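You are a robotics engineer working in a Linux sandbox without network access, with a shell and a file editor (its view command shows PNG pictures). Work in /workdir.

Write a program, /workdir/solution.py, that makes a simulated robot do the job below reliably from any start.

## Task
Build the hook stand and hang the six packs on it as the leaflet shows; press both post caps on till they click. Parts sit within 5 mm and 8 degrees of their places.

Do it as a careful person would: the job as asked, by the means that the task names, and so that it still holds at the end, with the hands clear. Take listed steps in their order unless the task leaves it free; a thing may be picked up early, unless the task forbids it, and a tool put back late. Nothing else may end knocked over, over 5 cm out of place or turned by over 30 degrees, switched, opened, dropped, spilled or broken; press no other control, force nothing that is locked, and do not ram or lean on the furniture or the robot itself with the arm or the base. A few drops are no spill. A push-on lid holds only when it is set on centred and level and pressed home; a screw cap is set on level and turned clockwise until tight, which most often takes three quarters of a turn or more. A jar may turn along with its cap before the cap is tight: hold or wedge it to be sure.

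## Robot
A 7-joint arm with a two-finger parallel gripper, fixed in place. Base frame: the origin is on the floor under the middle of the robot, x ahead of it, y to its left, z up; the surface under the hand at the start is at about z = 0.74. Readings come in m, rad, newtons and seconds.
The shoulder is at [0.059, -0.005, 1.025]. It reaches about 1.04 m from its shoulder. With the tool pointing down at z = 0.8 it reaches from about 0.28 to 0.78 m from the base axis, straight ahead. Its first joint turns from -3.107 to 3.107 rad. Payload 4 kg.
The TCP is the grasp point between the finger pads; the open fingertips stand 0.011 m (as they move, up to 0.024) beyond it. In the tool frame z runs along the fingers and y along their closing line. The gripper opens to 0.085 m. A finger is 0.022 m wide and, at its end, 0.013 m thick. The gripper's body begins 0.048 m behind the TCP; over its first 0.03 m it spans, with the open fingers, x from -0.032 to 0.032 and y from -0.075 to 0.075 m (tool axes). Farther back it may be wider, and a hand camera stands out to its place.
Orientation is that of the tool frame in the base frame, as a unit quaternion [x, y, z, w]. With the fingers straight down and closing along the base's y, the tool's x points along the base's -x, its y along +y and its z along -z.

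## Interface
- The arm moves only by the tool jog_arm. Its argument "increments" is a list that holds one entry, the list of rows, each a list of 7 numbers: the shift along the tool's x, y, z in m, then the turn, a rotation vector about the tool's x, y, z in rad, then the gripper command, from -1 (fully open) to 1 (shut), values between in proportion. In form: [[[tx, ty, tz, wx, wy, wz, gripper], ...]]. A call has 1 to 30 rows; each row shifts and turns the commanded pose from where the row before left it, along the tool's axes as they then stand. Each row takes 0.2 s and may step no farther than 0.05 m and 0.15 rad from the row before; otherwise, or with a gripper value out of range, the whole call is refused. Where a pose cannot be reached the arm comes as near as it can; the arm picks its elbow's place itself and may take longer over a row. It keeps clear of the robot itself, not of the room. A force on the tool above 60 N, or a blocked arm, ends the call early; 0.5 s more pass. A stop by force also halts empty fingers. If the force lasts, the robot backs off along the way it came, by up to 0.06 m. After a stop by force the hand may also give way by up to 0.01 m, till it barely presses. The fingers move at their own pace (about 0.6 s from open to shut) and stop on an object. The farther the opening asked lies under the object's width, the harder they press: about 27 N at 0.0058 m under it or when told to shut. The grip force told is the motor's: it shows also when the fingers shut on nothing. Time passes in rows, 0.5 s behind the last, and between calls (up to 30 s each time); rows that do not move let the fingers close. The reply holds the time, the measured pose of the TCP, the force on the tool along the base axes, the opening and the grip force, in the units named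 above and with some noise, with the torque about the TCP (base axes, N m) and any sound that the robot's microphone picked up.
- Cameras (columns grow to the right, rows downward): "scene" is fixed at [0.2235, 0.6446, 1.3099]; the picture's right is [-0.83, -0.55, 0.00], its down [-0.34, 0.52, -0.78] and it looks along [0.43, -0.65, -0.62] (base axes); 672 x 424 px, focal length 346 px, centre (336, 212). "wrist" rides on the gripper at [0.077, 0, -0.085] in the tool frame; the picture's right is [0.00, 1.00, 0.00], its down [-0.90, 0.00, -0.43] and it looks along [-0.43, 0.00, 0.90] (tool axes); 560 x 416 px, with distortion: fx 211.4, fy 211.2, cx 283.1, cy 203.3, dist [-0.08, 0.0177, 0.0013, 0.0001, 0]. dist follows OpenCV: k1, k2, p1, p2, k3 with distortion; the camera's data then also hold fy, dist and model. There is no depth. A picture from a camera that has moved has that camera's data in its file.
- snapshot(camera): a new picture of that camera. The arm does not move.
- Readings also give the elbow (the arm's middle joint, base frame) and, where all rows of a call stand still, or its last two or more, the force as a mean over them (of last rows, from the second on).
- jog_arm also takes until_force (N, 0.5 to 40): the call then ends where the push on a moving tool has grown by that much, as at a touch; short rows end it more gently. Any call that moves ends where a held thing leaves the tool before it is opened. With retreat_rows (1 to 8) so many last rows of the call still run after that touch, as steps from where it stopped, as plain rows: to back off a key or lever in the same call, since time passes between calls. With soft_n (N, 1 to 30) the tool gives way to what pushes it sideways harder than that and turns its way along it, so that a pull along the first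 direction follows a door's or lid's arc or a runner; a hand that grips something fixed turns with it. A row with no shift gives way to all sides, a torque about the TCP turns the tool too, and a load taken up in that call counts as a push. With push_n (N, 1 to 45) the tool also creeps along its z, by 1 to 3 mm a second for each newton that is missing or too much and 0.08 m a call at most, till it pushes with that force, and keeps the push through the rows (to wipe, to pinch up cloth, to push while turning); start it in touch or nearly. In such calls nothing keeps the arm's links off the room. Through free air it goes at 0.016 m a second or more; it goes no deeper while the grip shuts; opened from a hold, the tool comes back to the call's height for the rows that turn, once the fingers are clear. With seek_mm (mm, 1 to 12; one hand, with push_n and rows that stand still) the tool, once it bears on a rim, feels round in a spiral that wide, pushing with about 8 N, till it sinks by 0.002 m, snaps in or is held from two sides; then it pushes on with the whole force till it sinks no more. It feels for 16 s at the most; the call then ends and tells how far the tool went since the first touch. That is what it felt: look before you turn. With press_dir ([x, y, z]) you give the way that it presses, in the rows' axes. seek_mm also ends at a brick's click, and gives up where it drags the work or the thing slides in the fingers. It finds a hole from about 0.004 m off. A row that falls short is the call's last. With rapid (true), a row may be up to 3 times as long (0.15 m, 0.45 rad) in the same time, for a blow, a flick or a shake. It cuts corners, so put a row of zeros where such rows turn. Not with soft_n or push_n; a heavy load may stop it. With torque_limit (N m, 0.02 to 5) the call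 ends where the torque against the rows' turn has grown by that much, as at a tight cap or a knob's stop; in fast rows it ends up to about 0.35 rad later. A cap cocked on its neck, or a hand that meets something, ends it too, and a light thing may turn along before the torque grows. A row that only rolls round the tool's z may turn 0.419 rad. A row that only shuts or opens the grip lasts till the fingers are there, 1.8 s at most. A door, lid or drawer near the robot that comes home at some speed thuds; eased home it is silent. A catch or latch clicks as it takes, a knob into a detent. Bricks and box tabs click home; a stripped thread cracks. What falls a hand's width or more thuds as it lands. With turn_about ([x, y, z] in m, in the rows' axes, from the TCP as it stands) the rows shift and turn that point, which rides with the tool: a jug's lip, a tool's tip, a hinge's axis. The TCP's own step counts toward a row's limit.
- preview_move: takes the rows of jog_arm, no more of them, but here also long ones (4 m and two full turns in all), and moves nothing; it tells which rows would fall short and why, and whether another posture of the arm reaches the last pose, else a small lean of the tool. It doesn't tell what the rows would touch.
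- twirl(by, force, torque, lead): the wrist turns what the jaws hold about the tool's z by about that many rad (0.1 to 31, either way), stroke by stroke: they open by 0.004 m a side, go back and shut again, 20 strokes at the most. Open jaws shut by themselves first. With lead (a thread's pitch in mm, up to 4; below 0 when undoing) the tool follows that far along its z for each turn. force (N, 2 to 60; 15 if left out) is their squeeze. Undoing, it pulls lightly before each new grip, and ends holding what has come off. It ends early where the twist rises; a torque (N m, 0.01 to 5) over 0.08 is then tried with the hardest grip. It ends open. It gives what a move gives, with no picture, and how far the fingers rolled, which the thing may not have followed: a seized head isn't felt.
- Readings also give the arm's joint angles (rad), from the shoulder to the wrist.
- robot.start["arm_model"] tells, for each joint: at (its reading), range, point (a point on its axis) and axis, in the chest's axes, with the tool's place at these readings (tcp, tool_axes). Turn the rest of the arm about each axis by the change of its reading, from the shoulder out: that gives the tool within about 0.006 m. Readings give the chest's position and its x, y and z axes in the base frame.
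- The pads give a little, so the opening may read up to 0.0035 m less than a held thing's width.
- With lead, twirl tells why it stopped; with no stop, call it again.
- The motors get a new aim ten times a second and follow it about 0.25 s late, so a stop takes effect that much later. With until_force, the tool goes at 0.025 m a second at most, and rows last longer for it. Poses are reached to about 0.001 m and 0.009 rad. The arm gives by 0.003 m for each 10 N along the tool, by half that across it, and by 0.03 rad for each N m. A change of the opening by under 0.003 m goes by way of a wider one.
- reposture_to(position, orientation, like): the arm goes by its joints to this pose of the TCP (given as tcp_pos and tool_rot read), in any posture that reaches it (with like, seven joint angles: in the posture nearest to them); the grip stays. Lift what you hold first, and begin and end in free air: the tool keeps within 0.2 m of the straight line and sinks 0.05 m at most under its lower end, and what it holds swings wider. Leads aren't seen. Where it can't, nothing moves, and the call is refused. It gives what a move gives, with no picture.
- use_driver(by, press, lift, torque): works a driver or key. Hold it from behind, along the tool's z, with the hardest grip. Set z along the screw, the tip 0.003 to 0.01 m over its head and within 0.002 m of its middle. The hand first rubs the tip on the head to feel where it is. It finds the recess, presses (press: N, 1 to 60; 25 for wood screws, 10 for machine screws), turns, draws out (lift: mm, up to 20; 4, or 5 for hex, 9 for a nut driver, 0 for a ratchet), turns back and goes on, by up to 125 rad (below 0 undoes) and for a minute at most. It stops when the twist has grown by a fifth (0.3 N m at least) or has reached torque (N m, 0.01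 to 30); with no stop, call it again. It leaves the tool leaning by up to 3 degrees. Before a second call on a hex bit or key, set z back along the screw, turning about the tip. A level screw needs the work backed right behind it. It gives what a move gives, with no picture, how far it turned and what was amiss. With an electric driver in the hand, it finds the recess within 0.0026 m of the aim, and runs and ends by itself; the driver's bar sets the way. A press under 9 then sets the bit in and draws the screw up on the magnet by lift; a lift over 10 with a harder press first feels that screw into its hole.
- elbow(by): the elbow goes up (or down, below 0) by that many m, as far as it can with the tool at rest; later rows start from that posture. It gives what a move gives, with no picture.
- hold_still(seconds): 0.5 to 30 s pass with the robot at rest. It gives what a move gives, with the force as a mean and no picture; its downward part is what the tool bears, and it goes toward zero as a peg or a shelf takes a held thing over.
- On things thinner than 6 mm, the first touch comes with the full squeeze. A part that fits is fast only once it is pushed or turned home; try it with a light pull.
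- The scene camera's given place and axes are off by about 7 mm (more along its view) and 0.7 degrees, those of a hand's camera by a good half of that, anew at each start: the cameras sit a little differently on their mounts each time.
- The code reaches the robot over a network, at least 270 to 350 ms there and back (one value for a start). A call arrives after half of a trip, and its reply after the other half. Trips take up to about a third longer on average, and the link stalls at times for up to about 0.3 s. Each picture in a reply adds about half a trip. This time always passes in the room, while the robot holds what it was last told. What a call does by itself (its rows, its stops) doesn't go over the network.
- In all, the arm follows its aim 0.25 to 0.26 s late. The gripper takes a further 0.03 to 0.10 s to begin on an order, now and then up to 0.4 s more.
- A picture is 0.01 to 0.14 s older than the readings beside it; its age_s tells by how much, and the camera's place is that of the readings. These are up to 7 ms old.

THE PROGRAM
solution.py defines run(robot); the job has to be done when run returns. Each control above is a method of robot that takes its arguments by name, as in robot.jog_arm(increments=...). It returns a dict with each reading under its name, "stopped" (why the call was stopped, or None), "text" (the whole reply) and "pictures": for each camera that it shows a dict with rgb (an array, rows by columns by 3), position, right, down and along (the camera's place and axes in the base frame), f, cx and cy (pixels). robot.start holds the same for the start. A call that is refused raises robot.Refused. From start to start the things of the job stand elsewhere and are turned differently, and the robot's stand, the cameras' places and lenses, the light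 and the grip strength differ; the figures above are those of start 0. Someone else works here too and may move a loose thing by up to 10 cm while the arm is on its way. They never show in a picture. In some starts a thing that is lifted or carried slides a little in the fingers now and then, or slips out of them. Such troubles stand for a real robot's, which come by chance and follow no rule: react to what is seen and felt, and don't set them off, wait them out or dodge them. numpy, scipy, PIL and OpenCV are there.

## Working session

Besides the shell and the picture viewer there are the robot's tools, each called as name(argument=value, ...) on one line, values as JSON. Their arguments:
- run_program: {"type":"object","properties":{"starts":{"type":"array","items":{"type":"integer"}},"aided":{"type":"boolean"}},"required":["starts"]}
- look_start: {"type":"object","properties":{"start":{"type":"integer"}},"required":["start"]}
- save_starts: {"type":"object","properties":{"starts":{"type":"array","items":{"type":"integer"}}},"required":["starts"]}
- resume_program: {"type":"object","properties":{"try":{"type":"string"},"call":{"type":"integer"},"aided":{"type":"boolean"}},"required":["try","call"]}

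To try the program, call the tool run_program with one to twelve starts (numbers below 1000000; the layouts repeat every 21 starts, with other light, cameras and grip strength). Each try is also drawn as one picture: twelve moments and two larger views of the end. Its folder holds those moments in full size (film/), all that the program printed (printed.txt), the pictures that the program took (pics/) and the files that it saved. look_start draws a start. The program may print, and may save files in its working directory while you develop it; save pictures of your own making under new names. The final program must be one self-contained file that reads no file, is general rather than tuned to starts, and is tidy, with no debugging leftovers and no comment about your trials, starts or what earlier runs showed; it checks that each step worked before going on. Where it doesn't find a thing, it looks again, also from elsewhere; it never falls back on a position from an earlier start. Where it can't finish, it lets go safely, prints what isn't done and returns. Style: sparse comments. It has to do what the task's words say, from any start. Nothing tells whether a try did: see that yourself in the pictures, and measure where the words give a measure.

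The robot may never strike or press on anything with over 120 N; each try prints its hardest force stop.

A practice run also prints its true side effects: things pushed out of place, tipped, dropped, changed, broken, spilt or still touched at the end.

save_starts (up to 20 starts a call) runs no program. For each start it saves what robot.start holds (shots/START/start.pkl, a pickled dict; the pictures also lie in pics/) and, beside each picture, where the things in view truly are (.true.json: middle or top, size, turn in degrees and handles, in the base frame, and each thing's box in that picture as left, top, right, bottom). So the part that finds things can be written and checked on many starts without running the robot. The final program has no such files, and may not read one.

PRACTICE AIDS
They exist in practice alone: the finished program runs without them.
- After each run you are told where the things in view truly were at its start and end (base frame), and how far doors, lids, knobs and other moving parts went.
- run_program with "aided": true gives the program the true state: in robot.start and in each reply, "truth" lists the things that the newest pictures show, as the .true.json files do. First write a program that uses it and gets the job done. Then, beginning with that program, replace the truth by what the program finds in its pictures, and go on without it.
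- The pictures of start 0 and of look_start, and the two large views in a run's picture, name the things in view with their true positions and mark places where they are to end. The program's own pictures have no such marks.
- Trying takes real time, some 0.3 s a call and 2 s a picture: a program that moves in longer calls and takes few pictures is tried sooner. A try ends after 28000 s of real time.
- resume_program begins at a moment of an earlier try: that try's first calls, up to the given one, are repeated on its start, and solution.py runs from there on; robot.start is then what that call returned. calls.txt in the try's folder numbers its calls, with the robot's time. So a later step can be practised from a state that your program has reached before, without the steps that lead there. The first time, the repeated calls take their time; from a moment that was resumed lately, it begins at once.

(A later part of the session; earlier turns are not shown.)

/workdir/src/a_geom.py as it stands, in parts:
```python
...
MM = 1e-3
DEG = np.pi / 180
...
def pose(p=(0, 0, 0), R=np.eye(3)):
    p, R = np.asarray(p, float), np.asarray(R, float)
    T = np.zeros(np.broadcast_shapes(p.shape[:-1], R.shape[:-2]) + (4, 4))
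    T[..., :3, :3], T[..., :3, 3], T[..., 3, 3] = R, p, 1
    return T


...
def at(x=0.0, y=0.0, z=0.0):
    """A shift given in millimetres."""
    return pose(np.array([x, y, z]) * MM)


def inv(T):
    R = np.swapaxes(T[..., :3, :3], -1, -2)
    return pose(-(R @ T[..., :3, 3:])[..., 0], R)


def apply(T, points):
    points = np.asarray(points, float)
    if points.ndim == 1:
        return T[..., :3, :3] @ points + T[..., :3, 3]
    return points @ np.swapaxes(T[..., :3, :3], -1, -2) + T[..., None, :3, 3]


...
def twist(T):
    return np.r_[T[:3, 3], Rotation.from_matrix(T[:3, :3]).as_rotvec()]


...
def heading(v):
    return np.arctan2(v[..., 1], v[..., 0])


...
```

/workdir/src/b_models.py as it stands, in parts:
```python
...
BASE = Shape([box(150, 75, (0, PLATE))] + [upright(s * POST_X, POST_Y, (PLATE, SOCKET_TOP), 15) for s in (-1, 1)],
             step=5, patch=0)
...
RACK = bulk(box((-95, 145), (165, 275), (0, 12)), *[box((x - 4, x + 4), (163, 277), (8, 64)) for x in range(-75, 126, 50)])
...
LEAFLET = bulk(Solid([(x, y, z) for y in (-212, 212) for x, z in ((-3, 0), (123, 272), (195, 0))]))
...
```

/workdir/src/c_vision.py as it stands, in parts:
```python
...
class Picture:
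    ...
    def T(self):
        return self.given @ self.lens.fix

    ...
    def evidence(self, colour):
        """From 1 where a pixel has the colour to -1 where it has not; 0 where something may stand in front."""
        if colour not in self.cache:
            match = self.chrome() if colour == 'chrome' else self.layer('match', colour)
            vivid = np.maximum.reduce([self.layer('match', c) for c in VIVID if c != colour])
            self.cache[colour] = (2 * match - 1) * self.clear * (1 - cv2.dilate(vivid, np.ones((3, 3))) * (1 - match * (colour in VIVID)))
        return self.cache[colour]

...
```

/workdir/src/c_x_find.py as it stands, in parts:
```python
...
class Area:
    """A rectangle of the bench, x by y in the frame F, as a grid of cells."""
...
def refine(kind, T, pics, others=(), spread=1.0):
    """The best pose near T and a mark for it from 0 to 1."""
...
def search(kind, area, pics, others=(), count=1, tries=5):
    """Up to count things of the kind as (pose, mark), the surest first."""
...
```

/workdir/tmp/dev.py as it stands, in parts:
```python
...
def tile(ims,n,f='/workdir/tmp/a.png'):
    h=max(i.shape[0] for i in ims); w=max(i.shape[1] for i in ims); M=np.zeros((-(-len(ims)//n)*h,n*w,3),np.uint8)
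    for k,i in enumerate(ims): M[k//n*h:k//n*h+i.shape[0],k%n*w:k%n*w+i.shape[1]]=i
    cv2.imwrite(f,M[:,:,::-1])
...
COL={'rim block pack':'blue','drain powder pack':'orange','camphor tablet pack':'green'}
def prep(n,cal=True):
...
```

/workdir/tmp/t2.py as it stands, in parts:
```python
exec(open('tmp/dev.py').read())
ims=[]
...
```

```bash
cd /workdir; cat >> tmp/dev.py <<'E'
NAME={'base':'hook stand base','post':'stand post','bar':'notched bar','cap':'post cap','hook':'display hook','sign':'header sign',**{v:k for k,v in COL.items()}}
def err(kind,T,th):
    c=apply(T,kind.body.centre); ts=[t for t in th if t['name']==NAME[kind.name]]
    if not ts: return '?'
    t=min(ts,key=lambda t:np.linalg.norm(c-t['centre'])); e=(c-t['centre'])*1000
    if np.linalg.norm(e)>40: return 'FALSE'+str((c*1000).round().astype(int))
    return f"{e[0]:.0f},{e[1]:.0f},{e[2]:.0f} t{np.arccos(np.clip(T[2,2],-1,1))/DEG:.0f}/{t['tilt']:.0f}"
E
cat > tmp/t3.py <<'E'
exec(open('tmp/dev.py').read())
for n in eval(sys.argv[1]):
    d,L,P,th,B=prep(n); t0=time.time()
    A=Area(pose(B[:3,3]),(-.5,.4),(-.5,.55),8*MM)
    f=search(KINDS['tray'],A,P,[(BASE,B)],count=2,tries=5)
    f=sorted(f,key=lambda f:-heading(f[0][:3,3]))
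    Tt=f[0][0]; Tt=Tt if Tt[:3,0]@B[:3,3]>0 else Tt@HALF_TURN[0]
    (Tb,mb),=search(KINDS['board'],Area(Tt,(-.15,.15),(-.75,-.45),8*MM),P,[(BASE,B)],tries=2); Tb=Tb if Tb[:3,0]@Tt[:3,0]>0 else Tb@HALF_TURN[0]
    Tl,ml=refine(KINDS['leaflet'],Tt@at(212,-300),P,spread=4)
    print('==',n,'tray',round(f[0][1],2),(Tt[:3,3]*1000).round(),round(heading(Tt[:3,0])/DEG,1),'board',round(mb,2),(twist(inv(Tt)@Tb)*np.repeat([1000,1/DEG],3))[[0,1,5]].round(),'leaf',round(ml,2),(twist(inv(Tt)@Tl)*np.repeat([1000,1/DEG],3))[[0,1,5]].round(),round(time.time()-t0,1))
    others=[(BASE,B),(LEAFLET,Tl)]; A=Area(Tt,(-.25,.33),(-.82,.33)); out=[('base',B),('tray',Tt),('board',Tb),('leaflet',Tl)]
    for name,c in (('sign',1),('blue',2),('green',2),('orange',2),('cap',2),('bar',1),('hook',3)):
        t0=time.time(); k=KINDS[name]
        if name=='hook': others.append((RACK,Tt))
        f=search(k,A,P,others,c+1,2*c+2+4*(name=='hook'))
        print('  ',name,' | '.join(f"{m:.2f} {err(k,T,th)}" for T,m in f),f'({time.time()-t0:.1f}s)')
        others+=[(k.body,T) for T,m in f[:c]]; out+=[(name,T) for T,m in f[:c]]
    pickle.dump(out,open(f'tmp/found{n}.pkl','wb'))
E
python3 tmp/t3.py "RUNS[:6]" > tmp/o1 2>&1 & python3 tmp/t3.py "RUNS[6:]" > tmp/o2 2>&1; wait; cat tmp/o1 tmp/o2
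```

```text
== 0 tray 0.56 [485. 376. 740.] -0.1 board 0.05 [ -81. -602.  -12.] leaf 0.13 [ 225. -294.   -4.] 2.8
   sign 0.35 0,-1,-0 t7/0 | 0.11 FALSE[524  89 749] (1.7s)
   blue 0.19 3,6,7 t10/0 | 0.15 16,-1,17 t2/48 | 0.12 FALSE[ 438 -455  802] (2.6s)
   green 0.50 1,-1,0 t1/0 | 0.48 1,0,-1 t1/0 | 0.01 FALSE[543  55 758] (2.8s)
   orange 0.41 1,0,2 t0/0 | 0.41 1,0,-0 t1/0 | 0.01 FALSE[553  64 757] (2.7s)
   cap 0.48 2,-0,-0 t92/0 | 0.19 2,-2,-7 t96/0 | 0.02 FALSE[551  80 757] (1.8s)
   bar 0.46 1,-1,-1 t180/0 | 0.05 FALSE[213  61 775] (2.3s)
   hook 0.73 2,0,-2 t5/4 | 0.65 1,1,-0 t5/5 | 0.45 4,0,0 t5/4 | 0.28 FALSE[708 -65 761] (5.8s)
== 1 tray 0.64 [484. 426. 740.] 0.0 board 0.79 [   5. -600.   -3.] leaf 0.08 [ 251. -302.   13.] 2.5
   sign 0.25 -2,0,-1 t2/0 | 0.01 FALSE[536  44 750] (1.5s)
   blue 0.39 -0,0,-1 t1/0 | 0.22 -0,2,1 t4/0 | 0.15 FALSE[ 450 -402  797] (1.8s)
   green 0.59 0,1,-1 t25/25 | 0.57 0,-2,4 t4/0 | 0.00 FALSE[522  65 780] (2.5s)
   orange 0.49 -1,-1,-0 t0/0 | 0.18 -5,-3,4 t10/0 | 0.00 FALSE[531  49 783] (2.2s)
   cap 0.69 -0,0,-0 t88/0 | 0.59 0,-1,-0 t89/0 | 0.00 FALSE[535 220 752] (1.5s)
   bar 0.48 -1,-1,-1 t180/0 | 0.07 FALSE[209  74 767] (2.2s)
   hook 0.53 2,-1,-0 t91/90 | 0.49 1,-0,-0 t1/1 | 0.42 FALSE[704  56 757] | 0.35 3,1,2 t19/9 (5.6s)
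== 2 tray 0.66 [484. 376. 740.] 0.1 board 0.71 [  -1. -591.   -0.] leaf 0.12 [ 258. -287.    9.] 2.9
   sign 0.26 -1,-0,-0 t3/0 | 0.07 FALSE[ 534 -218  796] (2.1s)
   blue 0.46 -0,-2,0 t1/0 | 0.45 0,-1,-0 t1/0 | 0.10 FALSE[ 451 -458  797] (2.4s)
   green 0.52 1,-0,1 t1/0 | 0.43 0,-1,3 t2/0 | 0.00 FALSE[563 -12 757] (2.5s)
   orange 0.42 -0,-1,5 t0/0 | 0.42 -0,-1,1 t1/0 | 0.00 FALSE[559 -16 756] (2.8s)
   cap 0.37 -1,-0,-0 t81/0 | 0.21 0,1,0 t107/0 | 0.00 FALSE[569 161 756] (1.8s)
   bar 0.81 -0,-1,-0 t0/0 | 0.05 FALSE[508  74 757] (2.4s)
   hook 0.69 0,-0,-1 t8/4 | 0.67 -0,0,-1 t8/3 | 0.54 0,-1,2 t90/90 | 0.37 FALSE[709 -15 763] (6.1s)
== 3 tray 0.27 [151. 595. 740.] 51.0 board 0.77 [ -55. -576.   -6.] leaf 0.0 [ 212. -300.    0.] 2.1
   sign 0.01 FALSE[370 472 755] (1.8s)
   blue 0.40 -3,5,-4 t10/0 | 0.30 -1,-1,5 t1/0 | 0.23 FALSE[704 -21 768] (2.3s)
   green 0.44 -1,0,-4 t9/18 | 0.11 FALSE[321 493 787] | 0.00 FALSE[489 381 760] (2.5s)
   orange 0.43 0,-2,2 t0/0 | 0.38 -0,-1,-0 t1/0 | 0.00 FALSE[338 515 762] (2.4s)
   cap 0.47 -0,-2,0 t88/0 | 0.41 -0,-1,-0 t88/0 | 0.00 FALSE[422 449 752] (1.4s)
   bar 0.53 -0,-1,-0 t2/0 | 0.02 FALSE[424 464 755] (2.8s)
   hook 0.62 -0,-1,-0 t4/4 | 0.57 -0,-0,-1 t8/4 | 0.54 -0,-1,-1 t5/4 | 0.42 FALSE[549 488 757] (5.8s)
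== 5 tray 0.62 [146. 678. 740.] 45.2 board 0.7 [ -20. -603.   -6.] leaf 0.0 [ 212. -300.    0.] 2.5
   sign 0.17 FALSE[318 481 745] | 0.07 FALSE[514 207 800] (1.8s)
   blue 0.57 -1,-2,-0 t0/0 | 0.45 -1,-1,-1 t0/0 | 0.11 FALSE[702  55 803] (2.1s)
   green 0.65 -1,-1,0 t1/0 | 0.29 -5,5,1 t13/0 | 0.04 FALSE[362 491 756] (2.3s)
   orange 0.20 26,-2,-6 t59/0 | 0.14 -3,1,7 t21/0 | 0.02 FALSE[402 488 758] (2.4s)
   cap 0.58 -2,-0,-3 t83/0 | 0.53 0,0,-4 t78/0 | 0.00 FALSE[403 436 752] (1.6s)
   bar 0.59 -1,-1,-1 t180/0 | 0.04 FALSE[254 371 774] (2.0s)
   hook 0.58 -0,-0,-2 t4/4 | 0.53 1,1,-3 t11/4 | 0.51 -1,1,-0 t7/4 | 0.28 FALSE[605 541 762] (4.0s)
== 7 tray 0.71 [573. -40. 740.] -45.1 board 0.73 [   2. -592.    0.] leaf 0.0 [ 193. -186.  -36.] 2.7
   sign 0.18 -2,-0,-1 t3/0 | 0.01 FALSE[ 357 -328  751] (1.9s)
   blue 0.41 -1,1,-0 t0/0 | 0.31 0,-0,2 t1/0 | 0.13 FALSE[ -34 -596  804] (2.3s)
   green 0.44 0,0,-1 t9/10 | 0.38 -2,1,0 t2/0 | 0.00 FALSE[ 450 -203  761] (2.6s)
   orange 0.29 -0,0,0 t1/0 | 0.11 FALSE[ 120 -192  780] | 0.00 FALSE[ 439 -222  757] (2.0s)
   cap 0.66 2,1,3 t77/0 | 0.39 -0,2,-1 t80/0 | 0.00 FALSE[ 344 -338  752] (1.3s)
   bar 0.41 -1,0,-0 t180/0 | 0.07 FALSE[218 -31 786] (2.3s)
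   hook 0.59 -0,0,-2 t5/4 | 0.51 -1,-0,-0 t7/4 | 0.37 -0,1,1 t5/4 | 0.34 FALSE[ 436 -483  762] (5.2s)
== 10 tray 0.7 [535. 328. 740.] 0.1 board 0.82 [  -0. -593.   -0.] leaf 0.0 [ 212. -300.    0.] 2.6
   sign 0.27 0,0,-0 t5/0 | 0.03 FALSE[464  69 756] (1.9s)
   blue 0.49 1,1,0 t1/0 | 0.12 FALSE[ 491 -503  802] | 0.09 7,-3,5 t14/0 (2.6s)
   green 0.49 -0,1,-1 t3/0 | 0.48 -0,1,1 t1/0 | 0.05 FALSE[ 752 -114  784] (2.6s)
   orange 0.44 0,1,-0 t1/0 | 0.09 9,-3,0 t24/0 | 0.00 FALSE[468  42 754] (2.5s)
   cap 0.54 1,0,-1 t88/0 | 0.41 0,1,1 t75/0 | 0.00 FALSE[480 111 752] (1.8s)
   bar 0.36 0,0,-6 t177/0 | 0.02 FALSE[411   8 755] (2.1s)
   hook 0.68 1,-1,-1 t80/78 | 0.60 1,1,-3 t4/4 | 0.56 1,1,-1 t4/4 | 0.24 FALSE[365 328 763] (5.4s)
== 14 tray 0.58 [534. 376. 740.] -0.0 board 0.81 [  14. -591.    0.] leaf 0.0 [ 238. -238.   12.] 2.4
   sign 0.31 1,-3,-1 t7/0 | 0.00 FALSE[576  25 751] (1.7s)
   blue 0.59 1,-1,-0 t0/0 | 0.13 FALSE[ 495 -448  800] | 0.03 FALSE[571  46 749] (1.9s)
   green 0.58 -0,-0,-1 t1/0 | 0.03 FALSE[575  52 758] (2.3s)
   orange 0.38 0,-1,-1 t1/0 | 0.02 FALSE[581  67 763] (2.4s)
   cap 0.58 1,-1,-1 t81/0 | 0.47 0,-1,-2 t83/0 | 0.00 FALSE[594  18 756] (1.6s)
   bar 0.67 1,-1,-1 t0/0 | 0.02 FALSE[538  12 760] (2.1s)
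   hook 0.70 -0,-2,-2 t81/83 | 0.53 2,-2,1 t91/90 | 0.31 FALSE[755 -45 758] | 0.12 12,-9,-14 t91/2 (6.0s)
== 15 tray 0.74 [536. 476. 740.] 0.1 board 0.48 [   8. -592.   -0.] leaf 0.33 [ 215. -315.   -0.] 3.0
   sign 0.33 -0,-0,0 t2/0 | 0.09 FALSE[ 585 -119  796] (2.2s)
   blue 0.56 1,-0,1 t1/0 | 0.14 FALSE[ 507 -356  796] | 0.12 7,14,11 t6/50 (2.4s)
   green 0.58 1,-1,1 t0/0 | 0.53 1,-1,0 t0/0 | 0.00 FALSE[621 247 782] (2.7s)
   orange 0.58 1,-1,-0 t0/0 | 0.00 FALSE[621 246 785] | 0.00 FALSE[623 112 756] (2.9s)
   cap 0.58 2,-1,0 t85/0 | 0.30 2,0,4 t75/0 | 0.00 FALSE[635 204 756] (1.8s)
   bar 0.32 2,-0,-2 t179/0 | 0.06 FALSE[323  44 776] (2.1s)
   hook 0.63 1,-1,-0 t4/4 | 0.56 1,-1,0 t4/4 | 0.56 1,0,-1 t5/4 | 0.36 FALSE[747  86 764] (5.7s)
== 17 tray 0.74 [147. 608. 740.] 45.0 board 0.81 [   0. -592.   -0.] leaf 0.05 [ 283. -257.  -11.] 2.1
   sign 0.23 1,0,-1 t5/0 | 0.00 FALSE[336 388 754] (1.9s)
   blue 0.45 -6,6,-11 t11/0 | 0.16 FALSE[700  -8 802] | 0.15 17,13,9 t13/46 (2.2s)
   green 0.65 -1,1,1 t1/0 | 0.45 -0,-1,1 t1/0 | 0.03 FALSE[286 440 757] (2.4s)
   orange 0.40 0,1,1 t1/0 | 0.31 -0,-1,2 t1/0 | 0.01 FALSE[277 407 775] (2.4s)
   cap 0.58 -1,0,-3 t88/0 | 0.22 1,-2,-0 t107/0 | 0.04 FALSE[292 452 753] (1.7s)
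   bar 0.48 1,0,-1 t179/0 | 0.03 FALSE[210 160 767] (2.5s)
   hook 0.58 2,-0,0 t86/93 | 0.47 -1,0,-1 t5/4 | 0.33 -1,-0,0 t8/4 | 0.32 FALSE[533 507 766] (5.6s)
== 18 tray 0.79 [436. 425. 740.] 0.0 board 0.63 [  -0. -591.    0.] leaf 0.15 [ 274. -291.   12.] 2.6
   sign 0.29 1,-1,-1 t6/0 | 0.00 FALSE[490  72 748] (2.0s)
   blue 0.56 1,-2,-1 t10/10 | 0.46 2,-1,-1 t0/0 | 0.19 FALSE[ 404 -403  795] (2.2s)
   green 0.43 1,-1,-0 t1/0 | 0.13 15,7,26 t36/83 | 0.00 FALSE[476 229 757] (2.5s)
   orange 0.63 1,-1,-0 t0/0 | 0.42 1,-2,-0 t1/0 | 0.00 FALSE[477 234 754] (2.7s)
   cap 0.56 1,-1,0 t78/0 | 0.44 0,0,1 t81/0 | 0.00 FALSE[488 119 755] (1.7s)
   bar 0.68 1,-2,-1 t180/0 | 0.18 FALSE[190  65 758] (1.9s)
   hook 0.61 2,-1,-1 t5/4 | 0.59 1,-1,-2 t3/5 | 0.44 FALSE[651  60 758] | 0.41 -0,-1,-0 t103/104 (5.7s)
== 20 tray 0.73 [433. 427. 740.] 0.1 board 0.05 [ -66. -577.  -17.] leaf 0.1 [ 250. -349.   11.] 2.6
   sign 0.34 -2,-0,-2 t2/0 | 0.00 FALSE[508  97 751] (1.8s)
   blue 0.52 -2,1,-1 t1/0 | 0.26 6,5,0 t18/15 | 0.10 FALSE[ 411 -402  803] (2.2s)
   green 0.72 -2,3,-3 t3/0 | 0.42 -2,2,0 t2/0 | 0.02 FALSE[512 224 763] (2.2s)
   orange 0.45 -2,1,-1 t0/0 | 0.39 -2,1,0 t1/0 | 0.00 FALSE[515 223 754] (2.3s)
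   cap 0.32 -2,0,-2 t86/0 | 0.26 -2,1,-1 t79/90 | 0.00 FALSE[521 139 757] (1.6s)
   bar 0.45 -2,0,-5 t178/0 | 0.13 FALSE[190  51 758] (1.9s)
   hook 0.68 -1,1,-2 t5/4 | 0.67 -2,0,-2 t11/13 | 0.56 -2,1,0 t3/4 | 0.33 FALSE[634 -14 759] (5.0s)
```

```bash
cd /workdir; cat > tmp/t4.py <<'E'
exec(open('tmp/dev.py').read())
ims=[]
for n,k in ((0,1),(20,-2),(5,1),(3,2)):
    d,L,P,th,B=prep(n); p=P[k]
    ims.append(np.clip(p.raw*L.gain,0,255).astype(np.uint8)[:340])
    for cs in (('wood','paper','dark'),('yellow','green','blue'),('orange','red','chrome')):
        ims.append(np.dstack([(np.clip(p.evidence(c),-.3,1)+.3)*196 for c in cs]).astype(np.uint8)[:340])
tile(ims,4)
E
python3 tmp/t4.py
```

```text
(no output)
```

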